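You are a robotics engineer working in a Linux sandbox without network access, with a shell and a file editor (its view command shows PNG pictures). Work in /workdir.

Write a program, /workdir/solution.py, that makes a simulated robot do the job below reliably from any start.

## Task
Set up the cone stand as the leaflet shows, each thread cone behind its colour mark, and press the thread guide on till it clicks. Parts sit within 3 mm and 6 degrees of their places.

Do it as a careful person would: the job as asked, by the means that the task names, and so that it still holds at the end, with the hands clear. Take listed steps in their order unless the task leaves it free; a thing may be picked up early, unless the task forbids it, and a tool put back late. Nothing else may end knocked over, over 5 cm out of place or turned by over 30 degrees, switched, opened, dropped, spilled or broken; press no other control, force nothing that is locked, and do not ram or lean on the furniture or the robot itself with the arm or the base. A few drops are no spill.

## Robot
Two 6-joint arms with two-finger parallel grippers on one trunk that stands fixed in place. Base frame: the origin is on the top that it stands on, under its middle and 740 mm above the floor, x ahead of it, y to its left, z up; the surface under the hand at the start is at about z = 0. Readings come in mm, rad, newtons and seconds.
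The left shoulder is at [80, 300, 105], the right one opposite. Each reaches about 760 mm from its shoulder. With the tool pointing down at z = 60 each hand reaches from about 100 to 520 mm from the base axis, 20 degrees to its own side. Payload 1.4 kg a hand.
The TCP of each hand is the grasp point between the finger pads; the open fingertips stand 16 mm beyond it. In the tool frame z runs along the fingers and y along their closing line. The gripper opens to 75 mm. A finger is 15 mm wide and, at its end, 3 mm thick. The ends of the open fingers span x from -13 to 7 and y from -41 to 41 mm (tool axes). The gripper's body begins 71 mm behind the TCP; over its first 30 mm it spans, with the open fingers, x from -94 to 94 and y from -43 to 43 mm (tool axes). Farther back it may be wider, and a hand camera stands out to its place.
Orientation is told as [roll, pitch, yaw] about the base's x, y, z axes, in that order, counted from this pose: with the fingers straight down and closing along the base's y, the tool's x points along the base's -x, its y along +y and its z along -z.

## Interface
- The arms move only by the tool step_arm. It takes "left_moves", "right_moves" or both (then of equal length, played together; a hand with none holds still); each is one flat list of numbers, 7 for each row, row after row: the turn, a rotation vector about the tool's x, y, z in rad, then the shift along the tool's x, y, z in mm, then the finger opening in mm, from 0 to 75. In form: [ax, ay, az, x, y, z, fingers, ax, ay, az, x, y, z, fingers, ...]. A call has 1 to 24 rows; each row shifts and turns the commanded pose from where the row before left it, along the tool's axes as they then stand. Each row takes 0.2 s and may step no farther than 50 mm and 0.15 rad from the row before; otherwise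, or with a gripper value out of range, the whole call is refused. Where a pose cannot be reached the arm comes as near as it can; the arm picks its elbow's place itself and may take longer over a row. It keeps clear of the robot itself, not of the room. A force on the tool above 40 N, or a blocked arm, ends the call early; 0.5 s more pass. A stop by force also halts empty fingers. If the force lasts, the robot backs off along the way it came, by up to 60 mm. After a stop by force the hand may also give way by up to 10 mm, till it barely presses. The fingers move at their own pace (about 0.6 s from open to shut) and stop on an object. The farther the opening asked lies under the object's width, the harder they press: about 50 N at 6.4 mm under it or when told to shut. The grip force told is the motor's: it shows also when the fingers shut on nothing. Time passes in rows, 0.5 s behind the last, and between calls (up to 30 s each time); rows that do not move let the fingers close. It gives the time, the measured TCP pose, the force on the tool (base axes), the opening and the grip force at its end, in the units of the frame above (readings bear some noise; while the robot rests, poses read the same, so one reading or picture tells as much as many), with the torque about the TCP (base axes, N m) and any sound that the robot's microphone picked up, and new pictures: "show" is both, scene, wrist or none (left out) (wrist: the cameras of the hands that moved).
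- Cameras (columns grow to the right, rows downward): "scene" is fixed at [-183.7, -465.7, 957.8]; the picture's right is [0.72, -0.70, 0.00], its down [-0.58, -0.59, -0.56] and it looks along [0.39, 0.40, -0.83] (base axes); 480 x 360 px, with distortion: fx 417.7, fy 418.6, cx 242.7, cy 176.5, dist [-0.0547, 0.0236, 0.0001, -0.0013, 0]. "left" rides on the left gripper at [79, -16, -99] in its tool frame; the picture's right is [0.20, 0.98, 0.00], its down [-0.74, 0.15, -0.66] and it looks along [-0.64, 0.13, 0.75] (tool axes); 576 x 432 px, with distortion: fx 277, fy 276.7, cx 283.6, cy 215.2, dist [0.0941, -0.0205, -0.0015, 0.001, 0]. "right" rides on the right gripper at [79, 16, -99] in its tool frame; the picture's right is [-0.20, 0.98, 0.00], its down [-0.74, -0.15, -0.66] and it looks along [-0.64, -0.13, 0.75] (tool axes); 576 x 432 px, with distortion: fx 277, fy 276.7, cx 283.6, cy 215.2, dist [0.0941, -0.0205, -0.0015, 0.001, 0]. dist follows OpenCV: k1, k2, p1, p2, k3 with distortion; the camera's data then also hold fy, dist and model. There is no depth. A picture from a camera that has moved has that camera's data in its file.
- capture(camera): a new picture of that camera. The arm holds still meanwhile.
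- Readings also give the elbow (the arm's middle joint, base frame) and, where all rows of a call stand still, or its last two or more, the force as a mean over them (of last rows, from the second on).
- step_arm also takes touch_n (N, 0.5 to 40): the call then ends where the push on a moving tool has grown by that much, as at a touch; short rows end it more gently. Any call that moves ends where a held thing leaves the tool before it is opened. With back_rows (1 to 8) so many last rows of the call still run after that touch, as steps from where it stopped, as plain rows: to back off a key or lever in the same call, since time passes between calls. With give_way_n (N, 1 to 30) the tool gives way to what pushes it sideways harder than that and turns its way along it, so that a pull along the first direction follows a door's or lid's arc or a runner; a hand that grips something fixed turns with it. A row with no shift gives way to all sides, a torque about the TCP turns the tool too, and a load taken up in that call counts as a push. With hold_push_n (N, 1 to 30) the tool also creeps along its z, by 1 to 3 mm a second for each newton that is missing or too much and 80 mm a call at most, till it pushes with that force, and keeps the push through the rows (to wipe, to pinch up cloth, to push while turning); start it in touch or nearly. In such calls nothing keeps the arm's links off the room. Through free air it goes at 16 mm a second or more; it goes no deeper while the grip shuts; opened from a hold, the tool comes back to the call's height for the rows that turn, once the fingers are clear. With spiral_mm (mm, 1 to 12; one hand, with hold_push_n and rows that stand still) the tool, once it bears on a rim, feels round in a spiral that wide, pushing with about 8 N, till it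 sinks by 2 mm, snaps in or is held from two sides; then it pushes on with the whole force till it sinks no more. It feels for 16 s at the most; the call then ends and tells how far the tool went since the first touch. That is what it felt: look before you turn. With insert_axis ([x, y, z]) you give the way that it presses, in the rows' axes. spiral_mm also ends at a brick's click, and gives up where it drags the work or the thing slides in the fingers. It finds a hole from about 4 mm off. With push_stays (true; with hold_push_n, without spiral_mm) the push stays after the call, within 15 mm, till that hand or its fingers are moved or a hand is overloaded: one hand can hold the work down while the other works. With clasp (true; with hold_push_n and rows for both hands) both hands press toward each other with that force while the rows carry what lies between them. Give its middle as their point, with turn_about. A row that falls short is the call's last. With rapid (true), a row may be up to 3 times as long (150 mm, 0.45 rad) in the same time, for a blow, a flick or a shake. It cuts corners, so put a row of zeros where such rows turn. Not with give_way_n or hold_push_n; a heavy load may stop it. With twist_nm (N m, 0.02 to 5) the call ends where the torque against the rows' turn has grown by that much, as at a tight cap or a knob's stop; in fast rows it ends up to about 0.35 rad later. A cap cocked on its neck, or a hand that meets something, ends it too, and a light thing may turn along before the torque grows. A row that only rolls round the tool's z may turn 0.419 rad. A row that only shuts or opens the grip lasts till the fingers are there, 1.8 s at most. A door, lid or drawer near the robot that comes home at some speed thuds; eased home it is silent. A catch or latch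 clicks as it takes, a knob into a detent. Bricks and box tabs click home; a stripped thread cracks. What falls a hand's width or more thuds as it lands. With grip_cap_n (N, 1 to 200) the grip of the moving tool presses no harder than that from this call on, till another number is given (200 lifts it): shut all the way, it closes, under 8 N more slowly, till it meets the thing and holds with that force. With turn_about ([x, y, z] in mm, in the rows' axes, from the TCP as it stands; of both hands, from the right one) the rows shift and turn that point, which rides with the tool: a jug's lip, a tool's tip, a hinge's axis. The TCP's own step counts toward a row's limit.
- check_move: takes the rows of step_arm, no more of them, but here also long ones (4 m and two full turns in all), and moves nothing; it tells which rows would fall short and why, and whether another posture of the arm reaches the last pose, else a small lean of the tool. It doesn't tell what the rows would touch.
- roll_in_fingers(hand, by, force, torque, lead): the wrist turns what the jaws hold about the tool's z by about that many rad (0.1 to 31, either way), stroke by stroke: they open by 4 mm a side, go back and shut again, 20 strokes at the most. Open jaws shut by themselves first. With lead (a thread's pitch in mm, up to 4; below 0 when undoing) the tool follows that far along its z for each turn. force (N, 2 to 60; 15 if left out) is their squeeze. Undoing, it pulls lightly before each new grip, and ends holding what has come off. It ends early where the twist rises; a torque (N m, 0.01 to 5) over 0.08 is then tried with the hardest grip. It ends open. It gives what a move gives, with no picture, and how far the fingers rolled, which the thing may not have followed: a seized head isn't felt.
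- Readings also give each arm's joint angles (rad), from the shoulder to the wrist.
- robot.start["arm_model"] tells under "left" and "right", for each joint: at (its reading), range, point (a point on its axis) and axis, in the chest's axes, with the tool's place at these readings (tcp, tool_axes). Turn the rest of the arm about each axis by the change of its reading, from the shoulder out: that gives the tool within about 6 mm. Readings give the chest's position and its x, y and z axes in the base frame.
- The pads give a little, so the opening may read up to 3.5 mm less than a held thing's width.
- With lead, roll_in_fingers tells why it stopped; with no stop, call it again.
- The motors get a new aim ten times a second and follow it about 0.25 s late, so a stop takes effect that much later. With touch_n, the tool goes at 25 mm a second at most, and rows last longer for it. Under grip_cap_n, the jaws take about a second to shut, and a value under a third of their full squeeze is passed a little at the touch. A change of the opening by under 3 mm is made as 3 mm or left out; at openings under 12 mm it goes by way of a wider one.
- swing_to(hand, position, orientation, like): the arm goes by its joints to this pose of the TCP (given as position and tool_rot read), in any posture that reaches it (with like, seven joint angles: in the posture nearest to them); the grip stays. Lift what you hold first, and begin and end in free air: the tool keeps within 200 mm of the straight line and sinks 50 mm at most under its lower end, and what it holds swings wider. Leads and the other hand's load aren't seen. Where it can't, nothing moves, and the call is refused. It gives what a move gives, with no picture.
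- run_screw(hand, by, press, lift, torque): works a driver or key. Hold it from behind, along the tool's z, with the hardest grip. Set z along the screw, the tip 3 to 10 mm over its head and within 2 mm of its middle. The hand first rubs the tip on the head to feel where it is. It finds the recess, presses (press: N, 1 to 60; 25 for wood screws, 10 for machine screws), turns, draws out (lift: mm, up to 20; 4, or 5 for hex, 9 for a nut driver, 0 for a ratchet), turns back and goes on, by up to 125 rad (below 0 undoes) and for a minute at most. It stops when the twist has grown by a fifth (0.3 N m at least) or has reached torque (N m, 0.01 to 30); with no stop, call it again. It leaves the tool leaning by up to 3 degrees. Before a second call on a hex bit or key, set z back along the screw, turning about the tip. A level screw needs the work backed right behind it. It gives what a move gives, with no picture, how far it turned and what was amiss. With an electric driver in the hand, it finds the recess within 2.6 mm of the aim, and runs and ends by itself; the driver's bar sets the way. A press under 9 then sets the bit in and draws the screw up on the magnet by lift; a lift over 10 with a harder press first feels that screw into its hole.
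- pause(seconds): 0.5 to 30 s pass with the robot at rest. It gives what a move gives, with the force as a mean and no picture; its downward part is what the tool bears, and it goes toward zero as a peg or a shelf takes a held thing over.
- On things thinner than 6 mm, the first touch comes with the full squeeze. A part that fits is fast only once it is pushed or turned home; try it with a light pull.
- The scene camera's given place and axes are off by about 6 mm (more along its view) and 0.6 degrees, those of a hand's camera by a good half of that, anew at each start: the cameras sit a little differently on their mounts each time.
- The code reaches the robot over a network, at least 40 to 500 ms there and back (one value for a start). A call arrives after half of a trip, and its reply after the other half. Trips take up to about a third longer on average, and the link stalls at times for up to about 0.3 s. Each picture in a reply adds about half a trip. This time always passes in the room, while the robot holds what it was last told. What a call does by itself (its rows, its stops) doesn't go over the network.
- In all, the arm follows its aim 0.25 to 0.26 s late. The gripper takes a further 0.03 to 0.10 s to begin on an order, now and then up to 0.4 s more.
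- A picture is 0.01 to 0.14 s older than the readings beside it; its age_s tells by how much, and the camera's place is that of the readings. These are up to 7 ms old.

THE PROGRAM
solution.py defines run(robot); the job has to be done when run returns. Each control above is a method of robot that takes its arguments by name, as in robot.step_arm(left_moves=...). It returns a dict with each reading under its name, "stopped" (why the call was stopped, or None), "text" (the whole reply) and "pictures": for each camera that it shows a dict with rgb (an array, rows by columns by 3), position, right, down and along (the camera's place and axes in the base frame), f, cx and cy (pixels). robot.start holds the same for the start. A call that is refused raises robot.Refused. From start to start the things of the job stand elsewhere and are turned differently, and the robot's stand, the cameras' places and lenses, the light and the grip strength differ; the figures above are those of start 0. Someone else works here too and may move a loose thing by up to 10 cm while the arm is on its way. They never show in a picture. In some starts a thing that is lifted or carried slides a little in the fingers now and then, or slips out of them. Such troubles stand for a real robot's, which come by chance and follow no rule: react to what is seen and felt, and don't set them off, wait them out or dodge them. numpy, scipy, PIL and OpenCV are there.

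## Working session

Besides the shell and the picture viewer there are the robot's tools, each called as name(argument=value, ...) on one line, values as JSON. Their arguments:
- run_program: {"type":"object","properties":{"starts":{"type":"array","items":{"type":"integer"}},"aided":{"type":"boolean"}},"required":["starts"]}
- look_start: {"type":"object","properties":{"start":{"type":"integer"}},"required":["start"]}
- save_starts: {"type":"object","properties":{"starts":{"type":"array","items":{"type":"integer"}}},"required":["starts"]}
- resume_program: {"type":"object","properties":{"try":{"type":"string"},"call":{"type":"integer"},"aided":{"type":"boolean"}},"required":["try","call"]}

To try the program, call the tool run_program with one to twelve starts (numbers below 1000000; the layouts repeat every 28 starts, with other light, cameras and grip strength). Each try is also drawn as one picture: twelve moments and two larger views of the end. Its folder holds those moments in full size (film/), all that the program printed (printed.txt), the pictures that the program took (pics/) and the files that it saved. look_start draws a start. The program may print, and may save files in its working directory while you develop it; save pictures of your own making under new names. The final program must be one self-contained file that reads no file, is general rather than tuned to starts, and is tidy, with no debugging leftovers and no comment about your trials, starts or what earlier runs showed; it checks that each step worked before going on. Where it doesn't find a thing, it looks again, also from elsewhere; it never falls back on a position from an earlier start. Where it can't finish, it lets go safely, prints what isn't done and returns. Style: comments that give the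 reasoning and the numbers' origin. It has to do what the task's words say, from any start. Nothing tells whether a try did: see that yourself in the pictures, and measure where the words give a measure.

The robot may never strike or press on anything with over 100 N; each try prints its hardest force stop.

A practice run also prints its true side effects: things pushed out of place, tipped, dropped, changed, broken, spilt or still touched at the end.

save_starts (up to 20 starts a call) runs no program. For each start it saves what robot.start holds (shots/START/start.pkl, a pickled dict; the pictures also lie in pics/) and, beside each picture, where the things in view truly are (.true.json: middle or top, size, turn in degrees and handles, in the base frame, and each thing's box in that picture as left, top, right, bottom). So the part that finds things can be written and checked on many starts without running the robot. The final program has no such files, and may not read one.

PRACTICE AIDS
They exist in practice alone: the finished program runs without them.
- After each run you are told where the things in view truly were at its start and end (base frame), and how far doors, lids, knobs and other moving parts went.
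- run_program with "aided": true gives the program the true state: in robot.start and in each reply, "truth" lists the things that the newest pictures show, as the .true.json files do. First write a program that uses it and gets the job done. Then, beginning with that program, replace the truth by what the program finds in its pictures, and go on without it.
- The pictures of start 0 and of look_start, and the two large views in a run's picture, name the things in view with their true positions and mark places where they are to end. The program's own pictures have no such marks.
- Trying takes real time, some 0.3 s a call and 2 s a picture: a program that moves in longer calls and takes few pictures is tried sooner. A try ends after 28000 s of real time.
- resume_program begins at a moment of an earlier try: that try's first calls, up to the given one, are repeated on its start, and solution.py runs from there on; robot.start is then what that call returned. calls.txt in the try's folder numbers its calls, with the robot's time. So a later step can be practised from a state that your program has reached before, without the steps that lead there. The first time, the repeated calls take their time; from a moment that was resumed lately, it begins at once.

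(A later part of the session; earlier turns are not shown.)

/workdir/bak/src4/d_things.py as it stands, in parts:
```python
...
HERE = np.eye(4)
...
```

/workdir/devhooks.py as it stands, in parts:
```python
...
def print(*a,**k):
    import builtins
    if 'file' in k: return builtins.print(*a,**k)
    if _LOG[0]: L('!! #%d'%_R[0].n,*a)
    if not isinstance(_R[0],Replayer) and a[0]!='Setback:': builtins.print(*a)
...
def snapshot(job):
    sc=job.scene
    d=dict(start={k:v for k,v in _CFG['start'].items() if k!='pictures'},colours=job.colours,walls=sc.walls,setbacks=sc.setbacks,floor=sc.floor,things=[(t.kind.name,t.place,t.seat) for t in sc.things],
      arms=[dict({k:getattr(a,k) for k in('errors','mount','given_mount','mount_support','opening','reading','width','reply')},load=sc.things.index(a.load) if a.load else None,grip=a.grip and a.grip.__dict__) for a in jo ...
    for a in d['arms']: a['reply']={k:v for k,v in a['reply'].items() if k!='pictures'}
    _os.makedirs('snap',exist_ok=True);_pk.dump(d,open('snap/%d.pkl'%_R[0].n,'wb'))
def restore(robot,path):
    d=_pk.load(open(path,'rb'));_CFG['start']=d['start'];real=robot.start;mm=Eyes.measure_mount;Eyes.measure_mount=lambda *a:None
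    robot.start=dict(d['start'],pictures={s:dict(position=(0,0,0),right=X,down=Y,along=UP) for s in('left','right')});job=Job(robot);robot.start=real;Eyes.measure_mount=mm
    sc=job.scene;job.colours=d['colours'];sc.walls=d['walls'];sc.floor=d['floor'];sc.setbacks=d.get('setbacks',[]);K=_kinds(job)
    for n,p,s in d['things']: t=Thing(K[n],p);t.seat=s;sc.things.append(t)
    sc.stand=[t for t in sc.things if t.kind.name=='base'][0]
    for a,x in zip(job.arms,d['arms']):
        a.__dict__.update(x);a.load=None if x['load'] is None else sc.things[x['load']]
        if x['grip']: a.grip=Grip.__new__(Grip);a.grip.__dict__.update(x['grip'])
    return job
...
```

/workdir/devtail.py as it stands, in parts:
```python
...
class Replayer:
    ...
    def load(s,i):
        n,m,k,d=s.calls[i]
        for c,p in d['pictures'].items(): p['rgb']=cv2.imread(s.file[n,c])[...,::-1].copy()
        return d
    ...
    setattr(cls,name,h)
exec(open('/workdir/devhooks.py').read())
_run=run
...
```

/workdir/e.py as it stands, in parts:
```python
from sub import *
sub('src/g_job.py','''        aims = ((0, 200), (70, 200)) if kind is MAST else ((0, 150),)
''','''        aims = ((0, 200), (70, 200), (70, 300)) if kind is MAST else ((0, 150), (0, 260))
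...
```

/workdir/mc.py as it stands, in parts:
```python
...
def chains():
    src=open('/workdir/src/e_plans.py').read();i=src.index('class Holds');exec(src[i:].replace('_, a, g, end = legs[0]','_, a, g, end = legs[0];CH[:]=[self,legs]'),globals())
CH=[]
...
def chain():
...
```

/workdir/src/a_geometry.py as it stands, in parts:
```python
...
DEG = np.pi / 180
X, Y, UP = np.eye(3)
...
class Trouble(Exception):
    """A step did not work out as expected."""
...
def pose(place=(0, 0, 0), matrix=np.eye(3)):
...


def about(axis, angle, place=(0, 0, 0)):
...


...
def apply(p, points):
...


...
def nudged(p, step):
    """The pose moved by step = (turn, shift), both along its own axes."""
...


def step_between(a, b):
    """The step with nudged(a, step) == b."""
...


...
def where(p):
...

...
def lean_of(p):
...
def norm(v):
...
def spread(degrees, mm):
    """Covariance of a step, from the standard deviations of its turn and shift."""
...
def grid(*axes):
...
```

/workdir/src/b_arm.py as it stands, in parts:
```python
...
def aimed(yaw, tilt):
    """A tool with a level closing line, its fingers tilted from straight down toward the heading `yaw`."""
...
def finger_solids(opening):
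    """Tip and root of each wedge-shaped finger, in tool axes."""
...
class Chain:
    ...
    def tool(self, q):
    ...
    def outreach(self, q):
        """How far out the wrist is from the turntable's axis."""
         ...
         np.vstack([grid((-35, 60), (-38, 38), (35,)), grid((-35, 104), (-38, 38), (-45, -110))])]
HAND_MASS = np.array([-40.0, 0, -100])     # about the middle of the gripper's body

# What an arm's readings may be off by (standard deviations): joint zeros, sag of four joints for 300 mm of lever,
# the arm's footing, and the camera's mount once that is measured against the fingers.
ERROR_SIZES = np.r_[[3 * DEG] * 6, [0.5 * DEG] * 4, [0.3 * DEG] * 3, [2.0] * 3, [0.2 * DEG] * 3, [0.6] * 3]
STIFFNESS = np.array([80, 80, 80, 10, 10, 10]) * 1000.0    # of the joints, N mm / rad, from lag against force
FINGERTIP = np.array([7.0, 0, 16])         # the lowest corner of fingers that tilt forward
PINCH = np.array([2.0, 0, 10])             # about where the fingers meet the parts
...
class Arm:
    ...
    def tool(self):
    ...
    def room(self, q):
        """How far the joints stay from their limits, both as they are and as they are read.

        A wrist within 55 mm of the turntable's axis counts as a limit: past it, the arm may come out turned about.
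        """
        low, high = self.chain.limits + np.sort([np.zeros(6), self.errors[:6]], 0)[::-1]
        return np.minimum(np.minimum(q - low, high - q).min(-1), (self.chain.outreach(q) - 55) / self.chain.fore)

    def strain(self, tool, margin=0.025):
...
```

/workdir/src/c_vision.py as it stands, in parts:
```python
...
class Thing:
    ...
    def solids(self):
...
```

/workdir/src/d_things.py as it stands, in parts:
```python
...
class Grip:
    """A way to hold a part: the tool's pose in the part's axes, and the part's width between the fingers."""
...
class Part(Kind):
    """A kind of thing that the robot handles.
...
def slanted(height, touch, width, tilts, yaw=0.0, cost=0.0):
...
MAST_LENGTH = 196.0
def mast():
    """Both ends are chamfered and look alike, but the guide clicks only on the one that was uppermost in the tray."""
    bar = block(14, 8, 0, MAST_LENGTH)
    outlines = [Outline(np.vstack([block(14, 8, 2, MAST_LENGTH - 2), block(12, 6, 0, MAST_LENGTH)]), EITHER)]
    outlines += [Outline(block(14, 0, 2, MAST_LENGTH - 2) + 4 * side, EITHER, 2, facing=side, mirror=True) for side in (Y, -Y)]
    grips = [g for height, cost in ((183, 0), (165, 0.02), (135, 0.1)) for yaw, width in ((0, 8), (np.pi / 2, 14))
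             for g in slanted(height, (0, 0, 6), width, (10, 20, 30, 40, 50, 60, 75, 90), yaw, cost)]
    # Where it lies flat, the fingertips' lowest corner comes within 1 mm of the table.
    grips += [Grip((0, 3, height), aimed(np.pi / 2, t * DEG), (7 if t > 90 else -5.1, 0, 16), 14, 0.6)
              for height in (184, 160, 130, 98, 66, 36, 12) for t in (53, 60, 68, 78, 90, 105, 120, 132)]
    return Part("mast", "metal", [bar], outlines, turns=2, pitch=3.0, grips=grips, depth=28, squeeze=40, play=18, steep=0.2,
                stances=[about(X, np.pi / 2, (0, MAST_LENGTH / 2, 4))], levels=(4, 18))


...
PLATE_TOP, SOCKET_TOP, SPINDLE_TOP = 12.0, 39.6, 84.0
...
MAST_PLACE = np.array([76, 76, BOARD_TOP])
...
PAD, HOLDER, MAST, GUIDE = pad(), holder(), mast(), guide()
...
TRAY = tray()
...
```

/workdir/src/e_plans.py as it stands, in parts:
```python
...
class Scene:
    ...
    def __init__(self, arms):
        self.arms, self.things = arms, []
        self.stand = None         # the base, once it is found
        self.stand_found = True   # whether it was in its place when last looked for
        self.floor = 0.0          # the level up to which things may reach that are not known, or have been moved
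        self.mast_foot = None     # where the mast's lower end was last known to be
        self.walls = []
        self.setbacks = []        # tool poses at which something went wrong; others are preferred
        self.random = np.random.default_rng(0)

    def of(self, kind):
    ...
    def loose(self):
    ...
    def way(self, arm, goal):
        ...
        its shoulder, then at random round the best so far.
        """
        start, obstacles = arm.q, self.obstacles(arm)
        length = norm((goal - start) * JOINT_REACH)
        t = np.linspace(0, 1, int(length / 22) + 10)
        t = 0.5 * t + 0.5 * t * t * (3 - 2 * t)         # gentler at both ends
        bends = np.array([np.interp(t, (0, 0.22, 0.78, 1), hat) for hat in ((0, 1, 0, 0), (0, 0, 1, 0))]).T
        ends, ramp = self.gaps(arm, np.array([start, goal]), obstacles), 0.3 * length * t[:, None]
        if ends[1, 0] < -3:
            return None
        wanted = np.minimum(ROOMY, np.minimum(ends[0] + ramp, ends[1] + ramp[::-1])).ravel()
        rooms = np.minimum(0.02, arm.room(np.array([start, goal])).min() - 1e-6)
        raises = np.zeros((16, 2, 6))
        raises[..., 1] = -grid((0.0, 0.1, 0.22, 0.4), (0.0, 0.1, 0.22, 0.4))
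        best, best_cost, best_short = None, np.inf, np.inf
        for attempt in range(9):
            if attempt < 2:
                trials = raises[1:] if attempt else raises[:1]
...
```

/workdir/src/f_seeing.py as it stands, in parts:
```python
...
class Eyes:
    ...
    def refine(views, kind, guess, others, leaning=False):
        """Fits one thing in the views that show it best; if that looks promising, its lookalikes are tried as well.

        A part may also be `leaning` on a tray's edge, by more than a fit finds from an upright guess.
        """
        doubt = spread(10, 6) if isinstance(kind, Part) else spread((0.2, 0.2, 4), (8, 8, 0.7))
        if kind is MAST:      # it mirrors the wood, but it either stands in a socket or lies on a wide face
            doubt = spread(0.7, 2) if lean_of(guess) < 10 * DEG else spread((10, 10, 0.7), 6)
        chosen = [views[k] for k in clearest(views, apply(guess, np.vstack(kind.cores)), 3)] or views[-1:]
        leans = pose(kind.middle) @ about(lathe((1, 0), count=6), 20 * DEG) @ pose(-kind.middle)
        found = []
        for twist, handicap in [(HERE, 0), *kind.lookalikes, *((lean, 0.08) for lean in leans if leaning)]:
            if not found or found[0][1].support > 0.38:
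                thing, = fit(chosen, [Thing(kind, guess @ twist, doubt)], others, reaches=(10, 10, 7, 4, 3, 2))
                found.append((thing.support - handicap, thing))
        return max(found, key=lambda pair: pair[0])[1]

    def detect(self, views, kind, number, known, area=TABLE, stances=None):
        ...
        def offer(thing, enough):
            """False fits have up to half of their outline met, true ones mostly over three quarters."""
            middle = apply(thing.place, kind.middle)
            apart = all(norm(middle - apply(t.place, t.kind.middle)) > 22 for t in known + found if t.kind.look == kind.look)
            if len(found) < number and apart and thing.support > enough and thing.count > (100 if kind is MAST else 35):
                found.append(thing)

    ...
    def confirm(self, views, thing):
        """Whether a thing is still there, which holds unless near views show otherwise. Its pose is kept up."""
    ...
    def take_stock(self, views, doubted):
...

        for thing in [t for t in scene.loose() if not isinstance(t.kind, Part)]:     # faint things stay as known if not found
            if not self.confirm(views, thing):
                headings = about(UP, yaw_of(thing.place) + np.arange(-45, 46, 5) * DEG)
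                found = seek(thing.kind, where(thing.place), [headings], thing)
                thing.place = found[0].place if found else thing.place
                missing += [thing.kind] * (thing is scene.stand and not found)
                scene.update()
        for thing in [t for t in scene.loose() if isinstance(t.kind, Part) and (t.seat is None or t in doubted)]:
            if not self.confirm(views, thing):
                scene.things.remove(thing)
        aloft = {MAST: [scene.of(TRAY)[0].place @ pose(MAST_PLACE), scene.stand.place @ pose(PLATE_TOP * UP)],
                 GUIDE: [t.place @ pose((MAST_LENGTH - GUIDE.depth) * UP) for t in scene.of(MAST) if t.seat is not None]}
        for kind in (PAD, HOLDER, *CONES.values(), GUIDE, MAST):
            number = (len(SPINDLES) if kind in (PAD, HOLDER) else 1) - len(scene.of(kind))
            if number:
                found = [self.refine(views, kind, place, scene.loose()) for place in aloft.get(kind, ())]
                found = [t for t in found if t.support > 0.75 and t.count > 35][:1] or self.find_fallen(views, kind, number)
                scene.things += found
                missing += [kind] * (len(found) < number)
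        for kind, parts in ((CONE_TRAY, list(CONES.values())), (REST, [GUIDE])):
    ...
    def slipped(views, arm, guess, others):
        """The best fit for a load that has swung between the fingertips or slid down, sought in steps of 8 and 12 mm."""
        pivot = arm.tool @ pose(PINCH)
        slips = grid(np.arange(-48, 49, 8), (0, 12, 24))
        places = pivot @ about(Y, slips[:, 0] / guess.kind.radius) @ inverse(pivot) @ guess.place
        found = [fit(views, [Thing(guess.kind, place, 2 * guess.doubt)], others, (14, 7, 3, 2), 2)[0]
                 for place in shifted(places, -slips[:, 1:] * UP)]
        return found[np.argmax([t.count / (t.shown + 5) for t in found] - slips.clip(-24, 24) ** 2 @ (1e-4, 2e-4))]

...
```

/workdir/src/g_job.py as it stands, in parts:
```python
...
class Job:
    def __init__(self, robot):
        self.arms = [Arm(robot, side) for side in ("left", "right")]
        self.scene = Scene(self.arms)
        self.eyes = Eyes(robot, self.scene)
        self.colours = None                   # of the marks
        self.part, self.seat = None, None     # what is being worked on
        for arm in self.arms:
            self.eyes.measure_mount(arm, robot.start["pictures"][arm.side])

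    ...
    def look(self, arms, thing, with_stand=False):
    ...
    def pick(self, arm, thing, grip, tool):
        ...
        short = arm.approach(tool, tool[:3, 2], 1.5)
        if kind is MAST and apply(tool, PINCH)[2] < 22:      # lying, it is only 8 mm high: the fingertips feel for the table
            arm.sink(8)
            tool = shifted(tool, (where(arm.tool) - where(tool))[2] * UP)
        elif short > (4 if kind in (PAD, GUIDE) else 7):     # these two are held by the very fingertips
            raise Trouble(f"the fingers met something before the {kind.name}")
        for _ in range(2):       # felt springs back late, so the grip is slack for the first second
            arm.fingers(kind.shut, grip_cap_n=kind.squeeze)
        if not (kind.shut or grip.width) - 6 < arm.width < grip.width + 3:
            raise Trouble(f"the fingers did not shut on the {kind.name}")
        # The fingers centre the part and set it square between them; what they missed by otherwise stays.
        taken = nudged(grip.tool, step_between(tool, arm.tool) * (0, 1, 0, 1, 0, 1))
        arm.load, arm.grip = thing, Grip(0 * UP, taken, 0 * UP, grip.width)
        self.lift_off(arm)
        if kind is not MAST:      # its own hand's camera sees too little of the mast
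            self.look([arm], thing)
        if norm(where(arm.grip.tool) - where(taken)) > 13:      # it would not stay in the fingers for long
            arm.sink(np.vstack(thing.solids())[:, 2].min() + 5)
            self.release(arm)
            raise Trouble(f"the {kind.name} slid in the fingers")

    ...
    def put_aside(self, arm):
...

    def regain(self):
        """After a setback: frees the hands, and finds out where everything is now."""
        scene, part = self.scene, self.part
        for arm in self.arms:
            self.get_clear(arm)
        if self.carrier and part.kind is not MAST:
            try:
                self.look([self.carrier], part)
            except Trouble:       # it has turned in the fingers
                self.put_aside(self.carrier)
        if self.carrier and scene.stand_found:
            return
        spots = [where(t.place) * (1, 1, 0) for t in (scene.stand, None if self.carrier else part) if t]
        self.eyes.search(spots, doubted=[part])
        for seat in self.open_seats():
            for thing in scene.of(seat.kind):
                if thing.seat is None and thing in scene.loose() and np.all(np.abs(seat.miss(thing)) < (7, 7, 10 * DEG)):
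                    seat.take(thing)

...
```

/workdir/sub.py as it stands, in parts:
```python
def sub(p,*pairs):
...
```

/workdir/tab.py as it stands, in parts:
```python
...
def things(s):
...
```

```bash
cd /workdir; rm -rf bak/src8b; cp -r src bak/src8b; cat > /tmp/e1.py <<'E'
exec(open('sub.py').read())
sub('src/b_arm.py',
'''HAND_MASS = np.array([-40.0, 0, -100])     # about the middle of the gripper's body
''','''HAND_MASS = np.array([-40.0, 0, -100])     # about the middle of the gripper's body

# The robot's own guard keeps a hand farther from the trunk than their shapes would. To check_move it answers as if
# balls round the fingers, palm and camera had to stay out of rods: the beam between the arms and each arm's foot.
GUARDED = np.array([(-21, 0, -26, 53), (-41, 0, -69, 71), (85, 0, -104, 22)], float)       # middle and radius
TRUNK = [((-8, -380, 13), (-8, 380, 13), 51)] + [((45, y, 0), (45, y, 88), 78) for y in (-300, 300)]     # ends and radius
''',
'''        A wrist within 55 mm of the turntable's axis counts as a limit: past it, the arm may come out turned about.
        """
        low, high = self.chain.limits + np.sort([np.zeros(6), self.errors[:6]], 0)[::-1]
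        return np.minimum(np.minimum(q - low, high - q).min(-1), (self.chain.outreach(q) - 55) / self.chain.fore)
''','''        The robot's guard counts as a limit too, less the 12 mm that it is known to. So does a wrist within 55 mm of
        the turntable's axis: past it, the arm may come out turned about.
        """
        low, high = self.chain.limits + np.sort([np.zeros(6), self.errors[:6]], 0)[::-1]
        balls = apply(self.chain.tool(q - self.errors[:6]), GUARDED[:, :3])
        berth = np.min([norm(balls - balls.clip(a, b)) - radius - GUARDED[:, 3] for a, b, radius in TRUNK], (0, -1))
        nearness = np.minimum(berth + 12, self.chain.outreach(q) - 55) / self.chain.fore
        return np.minimum(np.minimum(q - low, high - q).min(-1), nearness)
''')
sub('src/d_things.py',
'''    grips = [g for height, cost in ((183, 0), (165, 0.02), (135, 0.1)) for yaw, width in ((0, 8), (np.pi / 2, 14))
             for g in slanted(height, (0, 0, 6), width, (10, 20, 30, 40, 50, 60, 75, 90), yaw, cost)]
    # Where it lies flat, the fingertips' lowest corner comes within 1 mm of the table.
    grips += [Grip((0, 3, height), aimed(np.pi / 2, t * DEG), (7 if t > 90 else -5.1, 0, 16), 14, 0.6)
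              for height in (184, 160, 130, 98, 66, 36, 12) for t in (53, 60, 68, 78, 90, 105, 120, 132)]
    return Part("mast", "metal", [bar], outlines, turns=2, pitch=3.0, grips=grips, depth=28, squeeze=40, play=18, steep=0.2,
                stances=[about(X, np.pi / 2, (0, MAST_LENGTH / 2, 4))], levels=(4, 18))
''','''    grips, stances = [], []
    for yaw, width, depth in ((np.pi / 2, 14, 8), (0, 8, 14)):
        for height, cost in ((183, 0), (165, 0.02), (135, 0.1)):
            grips += slanted(height, (0, 0, 6), width, (10, 20, 30, 40, 50, 60, 75, 90), yaw, cost)
        # It may lie on either face. Then the fingertips' lowest corner comes within 1 mm of the table.
        stances.append(about(Y, np.pi / 2, (-MAST_LENGTH / 2, 0, depth / 2)) @ about(UP, -yaw))
        grips += [Grip(apply(about(UP, yaw), (depth / 2 - 1, 0, height)), aimed(yaw, t * DEG), (7 if t > 90 else -5.1, 0, 16),
                       width, 0.6) for height in (184, 160, 130, 98, 66, 36, 12) for t in (53, 60, 68, 78, 90, 105, 120, 132)]
    return Part("mast", "metal", [bar], outlines, turns=2, pitch=3.0, grips=grips, depth=28, squeeze=40, play=18, steep=0.2,
                stances=stances, levels=(4, 18), lookalikes=[(about(UP, np.pi / 2), 0)])
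''')
sub('src/e_plans.py',
'''        self.mast_foot = None     # where the mast's lower end was last known to be
''','''        self.mast_in_tray = True  # till a hand has taken it
        self.mast_foot = None     # where the mast's lower end was last known to be
''',
'''        if ends[1, 0] < -3:
''','''        if ends[1, 0] < -6:
''')
sub('src/f_seeing.py',
'''        if kind is MAST:      # it mirrors the wood, but it either stands in a socket or lies on a wide face
            doubt = spread(0.7, 2) if lean_of(guess) < 10 * DEG else spread((10, 10, 0.7), 6)
''','''        lookalikes = kind.lookalikes
        if kind is MAST:      # it mirrors the wood, but it either stands in a socket or lies on a face
            doubt, lookalikes = (spread(0.7, 2), ()) if lean_of(guess) < 10 * DEG else (spread((10, 10, 0.7), 6), lookalikes)
''',
'[(HERE, 0), *kind.lookalikes, ','[(HERE, 0), *lookalikes, ',
'''            if len(found) < number and apart and thing.support > enough and thing.count > (100 if kind is MAST else 35):
''','''            possible = apart and np.vstack(thing.solids())[:, 2].min() > -12
            if len(found) < number and possible and thing.support > enough and thing.count > (100 if kind is MAST else 35):
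''',
'''        for thing in [t for t in scene.loose() if isinstance(t.kind, Part) and (t.seat is None or t in doubted)]:
            if not self.confirm(views, thing):
                scene.things.remove(thing)
        aloft = {MAST: [scene.of(TRAY)[0].place @ pose(MAST_PLACE), scene.stand.place @ pose(PLATE_TOP * UP)],
''','''        socket = scene.of(TRAY)[0].place @ pose(MAST_PLACE)
        for thing in [t for t in scene.loose() if isinstance(t.kind, Part) and (t.seat is None or t in doubted)]:
            if thing.kind is MAST and scene.mast_in_tray:      # too faint against the wood to be ruled out by pictures
                thing.place = socket
            elif not self.confirm(views, thing):
                scene.things.remove(thing)
        aloft = {MAST: [socket, scene.stand.place @ pose(PLATE_TOP * UP)],
''',
'''        slips = grid(np.arange(-48, 49, 8), (0, 12, 24))
''','''        spare = np.vstack(guess.solids())[:, 2].max() - where(pivot)[2]      # it can slide till its top leaves the fingers
        slips = grid(np.arange(-48, 49, 8), np.arange(0, max(25, spare), 12))
''')
sub('src/g_job.py',
'''        self.part, self.seat = None, None     # what is being worked on
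''','''        self.part, self.seat = None, None     # what is being worked on
        self.fumbles = 0                      # setbacks since it was picked up
''',
'''        if not (kind.shut or grip.width) - 6 < arm.width < grip.width + 3:
            raise Trouble(f"the fingers did not shut on the {kind.name}")
        # The fingers centre the part and set it square between them; what they missed by otherwise stays.
        taken = nudged(grip.tool, step_between(tool, arm.tool) * (0, 1, 0, 1, 0, 1))
        arm.load, arm.grip = thing, Grip(0 * UP, taken, 0 * UP, grip.width)
''','''        # The fingers centre the part and set it square between them; what they missed by otherwise stays.
        taken, width = nudged(grip.tool, step_between(tool, arm.tool) * (0, 1, 0, 1, 0, 1)), grip.width
        if kind is MAST and (arm.width < 10.5) != (width < 10.5):      # they tell better than pictures which face it lay on
            taken, width = about(UP, np.pi / 2) @ taken, 8 + 14 - width
        if not (kind.shut or width) - 6 < arm.width < width + 3:
            raise Trouble(f"the fingers did not shut on the {kind.name}")
        arm.load, arm.grip, self.fumbles = thing, Grip(0 * UP, taken, 0 * UP, width), 0
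        self.scene.mast_in_tray &= kind is not MAST
''',
'''        if self.carrier and part.kind is not MAST:
            try:
                self.look([self.carrier], part)
            except Trouble:       # it has turned in the fingers
                self.put_aside(self.carrier)
        if self.carrier and scene.stand_found:
''','''        self.fumbles += 1
        if self.carrier and not (self.fumbles < 4 and self.sits_in_hand(self.carrier)):      # a new grip may do better
            self.put_aside(self.carrier)
        if self.carrier and scene.stand_found:
''',
'''    def regain(self):
''','''    def sits_in_hand(self, arm):
        """Whether a load is about as it was taken. Its own hand's camera sees too little of the mast to tell."""
        try:
            return arm.load.kind is MAST or bool(self.look([arm], arm.load))
        except Trouble:
            return False

    def regain(self):
''')
sub('devhooks.py',"floor=sc.floor,things=","floor=sc.floor,mit=sc.mast_in_tray,things=",
"sc.setbacks=d.get('setbacks',[]);","sc.setbacks=d.get('setbacks',[]);sc.mast_in_tray=d.get('mit',any(n=='mast' and s is None and lean_of(p)<.05 and p[2,3]<14 for n,p,s in d['things']));")
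E
python3 /tmp/e1.py; cat > /tmp/t1.py <<'E'
exec(open('/workdir/lib.py').read())
for s in MAST.stances:
    p=apply(s,MAST.solids[0]);print(p.min(0),p.max(0))
    for g in MAST.grips:
        for tr in MAST.turns:
            T=s@tr@g.tool;z=apply(T,np.vstack(finger_solids(20)))[:,2].min()
            if g.cost==.6 and z>-1 and abs(T[2,1])<.1 and T[2,2]<0 and abs(apply(g.tool,(0,0,16))[2]-98)<10: print('  ',g.width,'%.1f'%z,'%.0f'%(np.arccos(-T[2,2])/DEG),end=';')
    print()
print(len(MAST.grips))
E
python3 /tmp/t1.py
```

```text
[-98.  -7.  -0.] [98.  7.  8.]
   14 1.0 37;   14 1.0 30;   14 1.0 22;   14 1.0 12;   14 1.0 0;   14 1.0 15;   14 1.0 30;   14 1.0 42;
[-98.  -4.   0.] [98.  4. 14.]
   8 1.0 30;   8 1.0 22;   8 1.0 12;   8 1.0 0;   8 1.0 15;   8 1.0 30;   8 1.0 42;
147
```

```bash
cd /workdir && ls && ls runs | tail -20 && wc -l src/*.py && cat devcfg.json && cat build.py
```

```text
__pycache__
bak
build.py
cal0.py
cal1.pkl
cal1.py
cal2.pkl
cal2.py
cal3.py
cal4.py
cal5.py
cal6.py
calls.py
cov.py
dbg.py
det0.py
dev.py
devcfg.json
devhooks.py
devtail.py
drill1.py
e.py
exp1.py
exp_g.py
fake.py
g1.txt
g11.txt
g2.txt
g6.txt
geo.py
grab.py
hand0.py
hand1.py
jq.py
kfit.py
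kin.py
lastcall.py
lg.sh
lib.py
lk.py
lk2.py
m.txt
m1.txt
m2.txt
mall.py
mc.py
mcb.py
ml.py
mont.py
mt.sh
old
oor.py
ovm.py
parts0.py
parts1.py
pics
plantest.py
pr.py
replay.py
runs
s1.txt
s2.txt
setexp.py
shots
solution.py
sq.py
src
st.py
start0
sub.py
surv.py
t.py
t1.py
t2.py
tab.py
top.py
v
vdump.py
vl.py
vs.py
z1.py
z2.py
027_start179
027_start180
027_start181
028_start140
028_start142
028_start143
028_start144
028_start145
028_start146
028_start147
028_start149
028_start150
028_start151
028_start153
028_start154
029_start0
030_start0
030_start2
030_start3
030_start4
   167 src/a_geometry.py
   306 src/b_arm.py
   301 src/c_vision.py
   235 src/d_things.py
   276 src/e_plans.py
   399 src/f_seeing.py
   349 src/g_job.py
  2033 total
{"resume": ["027_start168", 58], "draw": 1, "code": "import pickle\nrs=np.random.default_rng(1);out=[]\nfor arm in job.arms: job.eyes.park(arm)\nfor arm in job.arms:\n    N=60000\n    yaw,tilt,roll=rs.uniform((-180,-40,-35),(180,90,35),(N,3)).T*DEG\n    P=rs.uniform((20,-120,5),(330,520,260),(N,3))*(1,arm.sign,1);P[:,2]=5+(P[:,2]-5)**2/255\n    T=shifted(aimed(yaw,tilt)@about(X,roll),P);q=arm.chain.angles(T);lo,hi=arm.chain.limits\n    ok=(np.minimum(q-lo,hi-q).min(1)>0.03)&(arm.chain.outreach(q)>55)\n    T,q=T[ok][:30],q[ok][:30]\n    for t,qq in zip(T[:4],q):\n        st=step_between(arm.reading,t)\n        r=robot.r.check_move(**{arm.side+'_moves':[float(v) for v in (*st,50)]})\n        L(where(t).round(),qq.round(2),r['text'],{k:v for k,v in r.items() if k not in('text','pictures')})\n    st=step_between(np.concatenate([arm.reading[None],T[:3]]),T[:4])\n    try: L(robot.r.check_move(**{arm.side+'_moves':[float(v) for s in st for v in (*s,50)]})['text'])\n    except Exception as e: L(e)\nraise Enough\n"}import glob,sys
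s=''.join(open(f).read() for f in sorted(glob.glob('/workdir/src/*.py')))
if 'final' not in sys.argv: s+=open('/workdir/devtail.py').read()
open('/workdir/solution.py','w').write(s);compile(s,'solution.py','exec');print(s.count('\n'),'lines')
```

```bash
cd /workdir && cat src/a_geometry.py src/b_arm.py
```

```text
"""Sets up the cone stand in the leaflet's order: felt pads, cone holders, thread cones, mast, thread guide.

The joint readings are degrees off, so the arms first calibrate themselves on what their cameras see. Things are
located by fitting their outlines to the hand cameras' pictures. Every move is planned against convex shapes of all
known things; a part that no single grip can bring to its place goes by way of the table. Before a part goes on, it
and the stand are measured in the same pictures, which cancels what is left of the arm's error.

Units are mm, rad and N. Sizes of things and of the hand were measured in pictures unless a comment says otherwise.
"""
from collections import namedtuple
from itertools import islice, permutations

import cv2
import numpy as np
from scipy.linalg import block_diag
from scipy.optimize import least_squares
from scipy.spatial import ConvexHull
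from scipy.spatial.transform import Rotation

DEG = np.pi / 180
X, Y, UP = np.eye(3)
HERE = np.eye(4)


class Trouble(Exception):
    """A step did not work out as expected."""


# ---------------------------------------------------------------- poses (4 x 4; leading axes broadcast)

def turn(vector):
    vector = np.asarray(vector, float)
    return Rotation.from_rotvec(vector.reshape(-1, 3)).as_matrix().reshape(vector.shape + (3,))


def pose(place=(0, 0, 0), matrix=np.eye(3)):
    place = np.asarray(place, float)
    result = np.zeros(np.broadcast_shapes(place.shape[:-1], matrix.shape[:-2]) + (4, 4))
    result[..., :3, :3], result[..., :3, 3], result[..., 3, 3] = matrix, place, 1
    return result


def about(axis, angle, place=(0, 0, 0)):
    return pose(place, turn(np.multiply.outer(angle, axis)))


def inverse(p):
    back = np.swapaxes(p[..., :3, :3], -1, -2)
    return pose(-(back @ p[..., :3, 3:])[..., 0], back)


def apply(p, points):
    points = np.asarray(points, float)
    if points.ndim == 1:
        return p[..., :3, :3] @ points + p[..., :3, 3]
    return points @ np.swapaxes(p[..., :3, :3], -1, -2) + p[..., None, :3, 3]


def shifted(p, by):
    return pose(p[..., :3, 3] + by, p[..., :3, :3])


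def nudged(p, step):
    """The pose moved by step = (turn, shift), both along its own axes."""
    return p @ pose(step[..., 3:], turn(step[..., :3]))


def step_between(a, b):
    """The step with nudged(a, step) == b."""
    d = inverse(a) @ b
    vector = Rotation.from_matrix(d[..., :3, :3].reshape(-1, 3, 3)).as_rotvec()
    return np.concatenate([vector.reshape(d.shape[:-2] + (3,)), d[..., :3, 3]], -1)


def between(a, b, count):
    """`count` poses on the straight way from a to b, the last being b."""
    return nudged(a, np.outer(np.arange(1, count + 1) / count, step_between(a, b)))


def where(p):
    return p[..., :3, 3]


def yaw_of(p):
    return np.arctan2(p[..., 1, 0], p[..., 0, 0])


def lean_of(p):
    return np.arccos(np.clip(p[..., 2, 2], -1, 1))


def norm(v):
    return np.sqrt((v * v).sum(-1))


def unit(v):
    return v / np.maximum(norm(v), 1e-9)[..., None]


def spread(degrees, mm):
    """Covariance of a step, from the standard deviations of its turn and shift."""
    return np.diag(np.r_[np.ones(3) * degrees * DEG, np.ones(3) * mm] ** 2)


def carried(offset):
    """Turns a step of a pose p into the same motion as a step of p @ offset."""
    back = offset[:3, :3].T
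    return np.block([[back, np.zeros((3, 3))], [back @ np.cross(np.eye(3), offset[:3, 3]).T, back]])


def circle(count):
    return np.arange(count) * 2 * np.pi / count


def grid(*axes):
    return np.stack(np.meshgrid(*axes, indexing="ij"), -1).reshape(-1, len(axes)).astype(float)


# ---------------------------------------------------------------- convex solids (as sets of corner points)

def block(width, depth, *heights):
    return grid((-width / 2, width / 2), (-depth / 2, depth / 2), heights)


def lathe(*profile, count=32):
    """Rings about z; the profile lists (radius, height)."""
    a = circle(count)
    return np.vstack([np.c_[r * np.cos(a), r * np.sin(a), np.full(count, z)] for r, z in profile])


def rounded(width, depth, radius, *heights):
    ring = apply(about(UP, np.pi / 32), lathe(*[(radius, z) for z in heights]))
    ring[:, :2] += np.sign(ring[:, :2]) * (width / 2 - radius, depth / 2 - radius)
    return ring


def along_x(points):
    return points[:, [2, 0, 1]]


# The widest gap between two convex solids along any direction is a lower bound of their distance. These directions
# (the six axes first) are some 10 degrees apart, which gives away a few mm at most.
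COMPASS = np.vstack([np.eye(3), -np.eye(3)] + [lathe((np.cos(e), np.sin(e)), count=int(48 * np.cos(e)))
                                               for e in np.arange(-80, 81, 10) * DEG]).astype(np.float32)
FAR = 45.0     # gaps wider than this are all alike


class Obstacles:
    """Convex solids; those in `grown` count as 12 mm larger all round."""

    def __init__(self, solids, grown=()):
        self.extent = np.array([(s @ COMPASS.T).max(0) for s in (*solids, *grown)], np.float32)
        self.extent[len(solids):] += 12

    def gap(self, bodies):
        """The least gap to any of the bodies, for each of their poses; a body is [pose, corner, xyz]."""
        least = np.full(len(bodies[0]), FAR, np.float32)
        for body in bodies:
            body = body.astype(np.float32)
            rough = (np.c_[body.min(1), -body.max(1)][:, None] - self.extent[:, :6]).max(2)
            n, m = np.nonzero(rough < least[:, None])
            rows, index = np.unique(n, return_inverse=True)
            near = np.full((len(rows), len(COMPASS)), np.inf, np.float32)
            for corner in body[rows].swapaxes(0, 1):
                np.minimum(near, corner @ COMPASS.T, out=near)
            np.minimum.at(least, n, (near[index] - self.extent[m]).max(1))
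        return least


# ---------------------------------------------------------------- the arms

DOWNWARD = pose(matrix=np.diag([-1.0, 1.0, -1.0]))    # the tool pose from which roll, pitch and yaw are counted
JOINTS = [0, 1, 3, 4, 5, 6]                           # the third of the seven readings is a fixed joint
WIDE_OPEN = 75.0


def aimed(yaw, tilt):
    """A tool with a level closing line, its fingers tilted from straight down toward the heading `yaw`."""
    return about(UP, yaw) @ about(Y, -tilt) @ DOWNWARD


def finger_solids(opening):
    """Tip and root of each wedge-shaped finger, in tool axes."""
    waist = [(7.1, 7.45, -11.1), (7.1, 0, -11.1), (-28.5, 0.7, -11.1)]
    tip = np.array([(7, 0, 16), (7, 2.73, 16), (-5.1, 0, 16), (-5.1, 2.73, 16)] + waist)
    root = np.array(waist + [(7.3, 26.8, -58), (7.3, 0, -58), (-72.7, 4.7, -58)])
    return [(s + Y * opening / 2) * (1, side, 1) for side in (1, -1) for s in (tip, root)]


class Chain:
    """An arm's kinematics in closed form: a turntable, three parallel pitch joints and two crossing wrist joints.

    Points in the arm's upright plane are complex numbers (radius - i height), so a pitch is a multiplication.
    """

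    def __init__(self, model, chest):
        points = apply(chest, np.array(model["point"])[JOINTS])
        axes = unit(np.array(model["axis"])[JOINTS]) @ chest[:3, :3].T
        tool = chest @ pose(model["tcp"], Rotation.from_matrix(np.transpose(model["tool_axes"])).as_matrix())
        wrist = points[5] + axes[5] * ((points[4] - points[5]) @ axes[5])
        self.foot = points[0] * (1, 1, 0)
        ahead, nose = np.cross(axes[1], UP), np.cross(tool[:3, 2], axes[1])
        sense = np.sign((axes * [UP, axes[1], axes[1], axes[1], -nose, tool[:3, 2]]).sum(1))    # the arms are mirrored
        flat = (np.vstack([points[1:4], wrist]) - self.foot) @ (ahead - 1j * UP)
        self.shoulder, self.upper, self.fore = flat[0], abs(flat[1] - flat[0]), abs(flat[2] - flat[1])
        self.hand = (flat[3] - flat[2]) / (unit(nose) @ (ahead - 1j * UP))
        self.wrist = apply(inverse(tool), wrist)
        self.limits = np.sort(sense * (np.array(model["range"]).T - model["at"])[:, JOINTS], 0) + self.angles(tool)
        self.limits[0, 2] = 0.3    # a straighter elbow adds no reach worth having and can't be steered finely

    def frames(self, q):
        """Poses of the upper arm, forearm, wrist motor and tool."""
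        frame = about(UP, q[..., 0], self.foot)
        frames = []
        for k, link in enumerate((self.shoulder, self.upper, self.fore)):
            frame = frame @ about(Y, q[..., k + 1], (link.real, 0, -link.imag))
            frames.append(frame)
        frame = frame @ about(-X, q[..., 4], (self.hand.real, 0, -self.hand.imag)) @ about(-UP, q[..., 5])
        return frames + [frame @ DOWNWARD @ pose(-self.wrist)]

    def tool(self, q):
        return self.frames(q)[3]

    def outreach(self, q):
        """How far out the wrist is from the turntable's axis."""
        links = np.exp(1j * np.cumsum(q[..., 1:4], -1)) @ (self.upper, self.fore, self.hand)
        return (self.shoulder + links).real

    def angles(self, tool):
        """Joint angles with the elbow up; out of reach, the elbow comes out straight, which is past its limit."""
        w = apply(tool, self.wrist) - self.foot
        heading = np.arctan2(w[..., 1], w[..., 0])
        m = about(UP, -heading) @ tool @ DOWNWARD
        pitch = np.arctan2(m[..., 0, 2], m[..., 2, 2])
        span = norm(w[..., :2]) - 1j * w[..., 2] - self.shoulder - self.hand * np.exp(1j * pitch)
        elbow = np.arccos(np.clip((abs(span) ** 2 - self.upper ** 2 - self.fore ** 2)
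                                  / (2 * self.upper * self.fore), -1, 1))
        shoulder = np.angle(span) - np.angle(self.upper + self.fore * np.exp(1j * elbow))
        return np.stack([heading, shoulder, elbow, pitch - shoulder - elbow, np.arcsin(np.clip(m[..., 1, 2], -1, 1)),
                         -np.arctan2(m[..., 1, 0], m[..., 1, 1])], -1)


# The palm with its racks, the wrist behind it and the camera with its stalk; all but the racks are grown by 4 mm.
def palm_solids(sign):
    camera = grid((62, 100), (-20 - 16 * sign, 20 - 16 * sign), (-124, -81))
    stalk = np.vstack([camera[camera[:, 2] < -100], grid((-30,), (-12, 12), (-150, -118))])
    return [grid((-99, 10), (-52, 52), (-58, -90)), lathe((36, -90), (36, -200), count=8) - 44 * X, camera, stalk]


LINKS = [grid((115, 295), (-40, 40), (-35, 35)), grid((-35, 280), (-35, 35), (-35, 55)),
         np.vstack([grid((-35, 60), (-38, 38), (35,)), grid((-35, 104), (-38, 38), (-45, -110))])]
HAND_MASS = np.array([-40.0, 0, -100])     # about the middle of the gripper's body

# The robot's own guard keeps a hand farther from the trunk than their shapes would. To check_move it answers as if
# balls round the fingers, palm and camera had to stay out of rods: the beam between the arms and each arm's foot.
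GUARDED = np.array([(-21, 0, -26, 53), (-41, 0, -69, 71), (85, 0, -104, 22)], float)       # middle and radius
TRUNK = [((-8, -380, 13), (-8, 380, 13), 51)] + [((45, y, 0), (45, y, 88), 78) for y in (-300, 300)]     # ends and radius

# What an arm's readings may be off by (standard deviations): joint zeros, sag of four joints for 300 mm of lever,
# the arm's footing, and the camera's mount once that is measured against the fingers.
ERROR_SIZES = np.r_[[3 * DEG] * 6, [0.5 * DEG] * 4, [0.3 * DEG] * 3, [2.0] * 3, [0.2 * DEG] * 3, [0.6] * 3]
STIFFNESS = np.array([80, 80, 80, 10, 10, 10]) * 1000.0    # of the joints, N mm / rad, from lag against force
FINGERTIP = np.array([7.0, 0, 16])         # the lowest corner of fingers that tilt forward
PINCH = np.array([2.0, 0, 10])             # about where the fingers meet the parts
FIRM_PUSH, HARDEST_PUSH = 30, 36           # push fits take up to 30 N, and the arm stops itself at 40
DEAD_BAND = 7.0                            # by how much a command may turn back before the tool follows
TOUCH = 10.0                               # friction alone seldom shows as that much in a slow, straight move
ROW_MM, ROW_RAD = 35.0, 0.12               # well inside the longest row allowed


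class Arm:
    """One arm. All poses that go in and out are true poses, as far as `errors` tells them from the readings."""

    def __init__(self, robot, side):
        start = robot.start
        self.robot, self.side, self.sign = robot, side, 1 if side == "left" else -1
        self.chain = Chain(start["arm_model"][side], pose(start["chest position"], np.transpose(start["chest axes"])))
        self.palm = palm_solids(self.sign)
        self.errors = np.zeros(len(ERROR_SIZES))
        self.opening = WIDE_OPEN
        self.load, self.grip = None, None       # the thing held, and how
        self.heard = ""
        self.note(start)
        self.mount = self.given_mount = inverse(self.reading) @ camera_of(start["pictures"][side])
        self.mount_support = 0.5                # a fit of the fingers must be better than this to count

    def note(self, reply):
        angles = reply[self.side + "_tool_rot"]
        self.reading = pose(reply[self.side + "_position"], Rotation.from_euler("xyz", angles).as_matrix()) @ DOWNWARD
        self.width, self.reply = reply[self.side + "_opening"], reply
        self.heard += str(reply.get("heard", ""))
        return reply

    @property
    def holding(self):
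        return self.width > 1.5 and self.reply[self.side + "_gripper_force"] > 1

    def slack(self, q, errors):
        """True minus read joint angles."""
        frames = self.chain.frames(q)
        mass = apply(frames[3], HAND_MASS)
        pivots = [(where(f), f[..., :3, 1]) for f in frames[:3]]
        pivots.append((apply(frames[3], self.chain.wrist), frames[2][..., :3, 0]))
        levers = np.stack([np.cross(mass - point, axis)[..., 2] for point, axis in pivots], -1)
        result = np.zeros_like(q) + errors[:6]
        result[..., 1:5] += errors[6:10] * levers / 300
        return result

    def footing(self, errors):
        return nudged(pose(self.chain.foot), errors[10:16]) @ pose(-self.chain.foot)

    def true_angles(self, reading, errors):
        q = self.chain.angles(reading)
        return q + self.slack(q, errors)

    def true_camera(self, reading, errors):
        return self.footing(errors) @ self.chain.tool(self.true_angles(reading, errors)) @ nudged(self.mount, errors[16:])

    @property
    def q(self):
        return self.true_angles(self.reading, self.errors)

    @property
    def tool(self):
        return self.tool_at(self.q)

    @property
    def camera(self):
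        return self.true_camera(self.reading, self.errors)

    def tool_at(self, q):
        return self.footing(self.errors) @ self.chain.tool(q)

    def angles_for(self, tool):
        return self.chain.angles(inverse(self.footing(self.errors)) @ tool)

    def room(self, q):
        """How far the joints stay from their limits, both as they are and as they are read.

        The robot's guard counts as a limit too, less the 12 mm that it is known to. So does a wrist within 55 mm of
        the turntable's axis: past it, the arm may come out turned about.
        """
        low, high = self.chain.limits + np.sort([np.zeros(6), self.errors[:6]], 0)[::-1]
        balls = apply(self.chain.tool(q - self.errors[:6]), GUARDED[:, :3])
        berth = np.min([norm(balls - balls.clip(a, b)) - radius - GUARDED[:, 3] for a, b, radius in TRUNK], (0, -1))
        nearness = np.minimum(berth + 12, self.chain.outreach(q) - 55) / self.chain.fore
        return np.minimum(np.minimum(q - low, high - q).min(-1), nearness)

    def strain(self, tool, margin=0.025):
        """A cost for the posture at these tool poses; infinite where they are out of reach."""
        q = self.angles_for(tool)
        room = self.room(q)
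        cost = np.maximum(0, 1 - room / 0.2) ** 2 + 4 * np.maximum(0, 1 - room / 0.07) ** 2
        cost += 0.2 * q[..., 4] ** 2 + 0.05 * q[..., 5] ** 2
        return np.where(room > margin, cost, np.inf)

    def drawn_in(self, heading, radius):
        """A tool pose over the table's things, close to the arm's foot, from which the camera sees them well."""
        return about(UP, heading, self.chain.foot) @ shifted(aimed(0, 17 * DEG), (radius, 0, 125 + 0.35 * radius))

    def bodies(self, q, opening=None, loaded=True):
        """The solids of the fingers, hand, links and load, at these joint angles."""
        frames = [self.footing(self.errors) @ f for f in self.chain.frames(q)]
        hand = finger_solids(self.width if opening is None else opening) + self.palm
        if loaded and self.load:
            hand = hand + [apply(inverse(self.grip.tool), s) for s in self.load.kind.solids]
        return [apply(frames[3], s) for s in hand] + [apply(f, s) for f, s in zip(frames, LINKS)]

    def load_gap(self, q):
        """How far the load stays from the arm's own upper arm and forearm."""
        frames = self.chain.frames(q)
        load = frames[3] @ inverse(self.grip.tool)
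        return np.min([Obstacles([link]).gap([apply(inverse(frame) @ load, s) for s in self.load.kind.solids])
                       for frame, link in zip(frames, LINKS[:2])], 0)

    def steps_along(self, path):
        """Rows through these joint angles.

        They are steps from the present reading. So whatever the soft joints lag behind their command is kept, and
        each move makes up for what the one before fell short.
        """
        read = path - self.slack(path - self.errors[:6], self.errors)
        poses = np.concatenate([self.reading[None], self.chain.tool(read)])
        steps = []
        for a, b in zip(poses, poses[1:]):
            step = step_between(a, b)
            part = np.concatenate([a[None], between(a, b, int(max(norm(step[:3]) / ROW_RAD, norm(step[3:]) / ROW_MM)) + 1)])
            steps += list(step_between(part[:-1], part[1:]))
        return steps

    def play(self, steps, **options):
        """Sends steps as rows; returns why they were stopped, if they were."""
        for first in range(0, len(steps), 24):
            rows = [float(v) for step in steps[first:first + 24] for v in (*step, self.opening)]
            if self.note(self.robot.step_arm(**{self.side + "_moves": rows}, **options))["stopped"]:
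                break
        return self.reply["stopped"]

    def follow(self, path, **options):
        """Goes through these joint angles; tells whether a touch that was asked for ended that early."""
        for _ in range(12):
            stopped = self.play(self.steps_along(path), **options)
            if not stopped or (options and "left the tool" not in stopped):
                return bool(stopped)
            # Felt that gives way is at times taken for lost. Then the fingers still press on it.
            if "left the tool" not in stopped or not self.holding:
                break
            path = path[norm(path - self.q).argmin():]
        raise Trouble(f"the {self.side} arm {stopped}")

    def slide(self, goal, pace=12.0, **options):
        """Goes straight to a tool pose, `pace` mm a row."""
        step = step_between(self.tool, goal)
        count = int((norm(step[3:]) + 150 * norm(step[:3])) / pace) + 1
        return self.follow(self.angles_for(between(self.tool, goal, count)), **options)

    def approach(self, goal, way, within=1.0):
        """Comes to a tool pose along the direction `way`; returns how far short of it the hand was held up.

        A joint at rest sticks and then jumps, but one that keeps going one way keeps a steady lag. So the rest of
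        the way is halved again and again, and each step makes up for the one before.
        """
        lost = 0.0
        for _ in range(10):
            miss = where(goal) - where(self.tool)
            rest = miss @ way
            if rest < -2 or (rest < 1.5 and norm(miss - rest * way) < within):
                break
            aim = shifted(goal, -max(0, rest / 2 - 2) * way)
            stopped = self.slide(aim, 3.5, touch_n=TOUCH)
            lost += DEAD_BAND if stopped else (where(aim) - where(self.tool)) @ way
            if lost > 1.9 * DEAD_BAND:
                return (where(goal) - where(self.tool)) @ way
        return 0.0

    def sink(self, depth, force=TOUCH):
        """Goes straight down from where the tool is, till it bears on something; returns how far it got."""
        goal = shifted(self.tool, -depth * UP)
        for _ in range(12):       # friction may hold the tool back or pass for a touch, but not twice at one place
            before = where(self.tool)[2]
            self.slide(shifted(self.tool, (where(goal)[2] - before) * UP), 4.0, touch_n=force)
            if before - where(self.tool)[2] < 2 or where(self.tool)[2] < where(goal)[2] + 4:
                break
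        return depth - (where(self.tool) - where(goal))[2]

    def yielding(self, q):
        """How far each joint gives way, for each newton with which the fingertips press straight down."""
        heights = apply(self.tool_at(q[..., None, :] + 1e-4 * np.eye(7, 6, -1)), FINGERTIP)[..., 2]
        return (heights[..., :1] - heights[..., 1:]) / 1e-4 / STIFFNESS

    def press(self, done):
        """Presses down on what the fingertips touch, 3 N more at a time, till done() holds; then eases off.

        A command that merely went down would also push sideways, since the wrist is softer than the arm. So each
        joint's command goes ahead by just what that joint will give way.
        """
        ramp = self.chain.tool(self.chain.angles(self.reading) + np.outer(np.arange(HARDEST_PUSH + 1), self.yielding(self.q)))
        for level in range(3, HARDEST_PUSH + 1, 3):
            if self.play(step_between(ramp[level - 3:level], ramp[level - 2:level + 1])):
                raise Trouble(f"the {self.side} arm {self.reply['stopped']}")
            force = np.array(self.reply[self.side + "_force"])
            if done() or force[2] > HARDEST_PUSH - 3 or force[2] < 0.6 * level - 4 or norm(force[:2]) > 8:
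                break
        self.play(step_between(ramp[level:0:-1], ramp[level - 1::-1]))

    def fingers(self, opening, **options):
        self.opening = float(min(opening, WIDE_OPEN))
        self.play([np.zeros(6)] * 3, **options)


def camera_of(picture):
    axes = np.transpose([picture["right"], picture["down"], picture["along"]])
    return pose(picture["position"], Rotation.from_matrix(axes).as_matrix())
```

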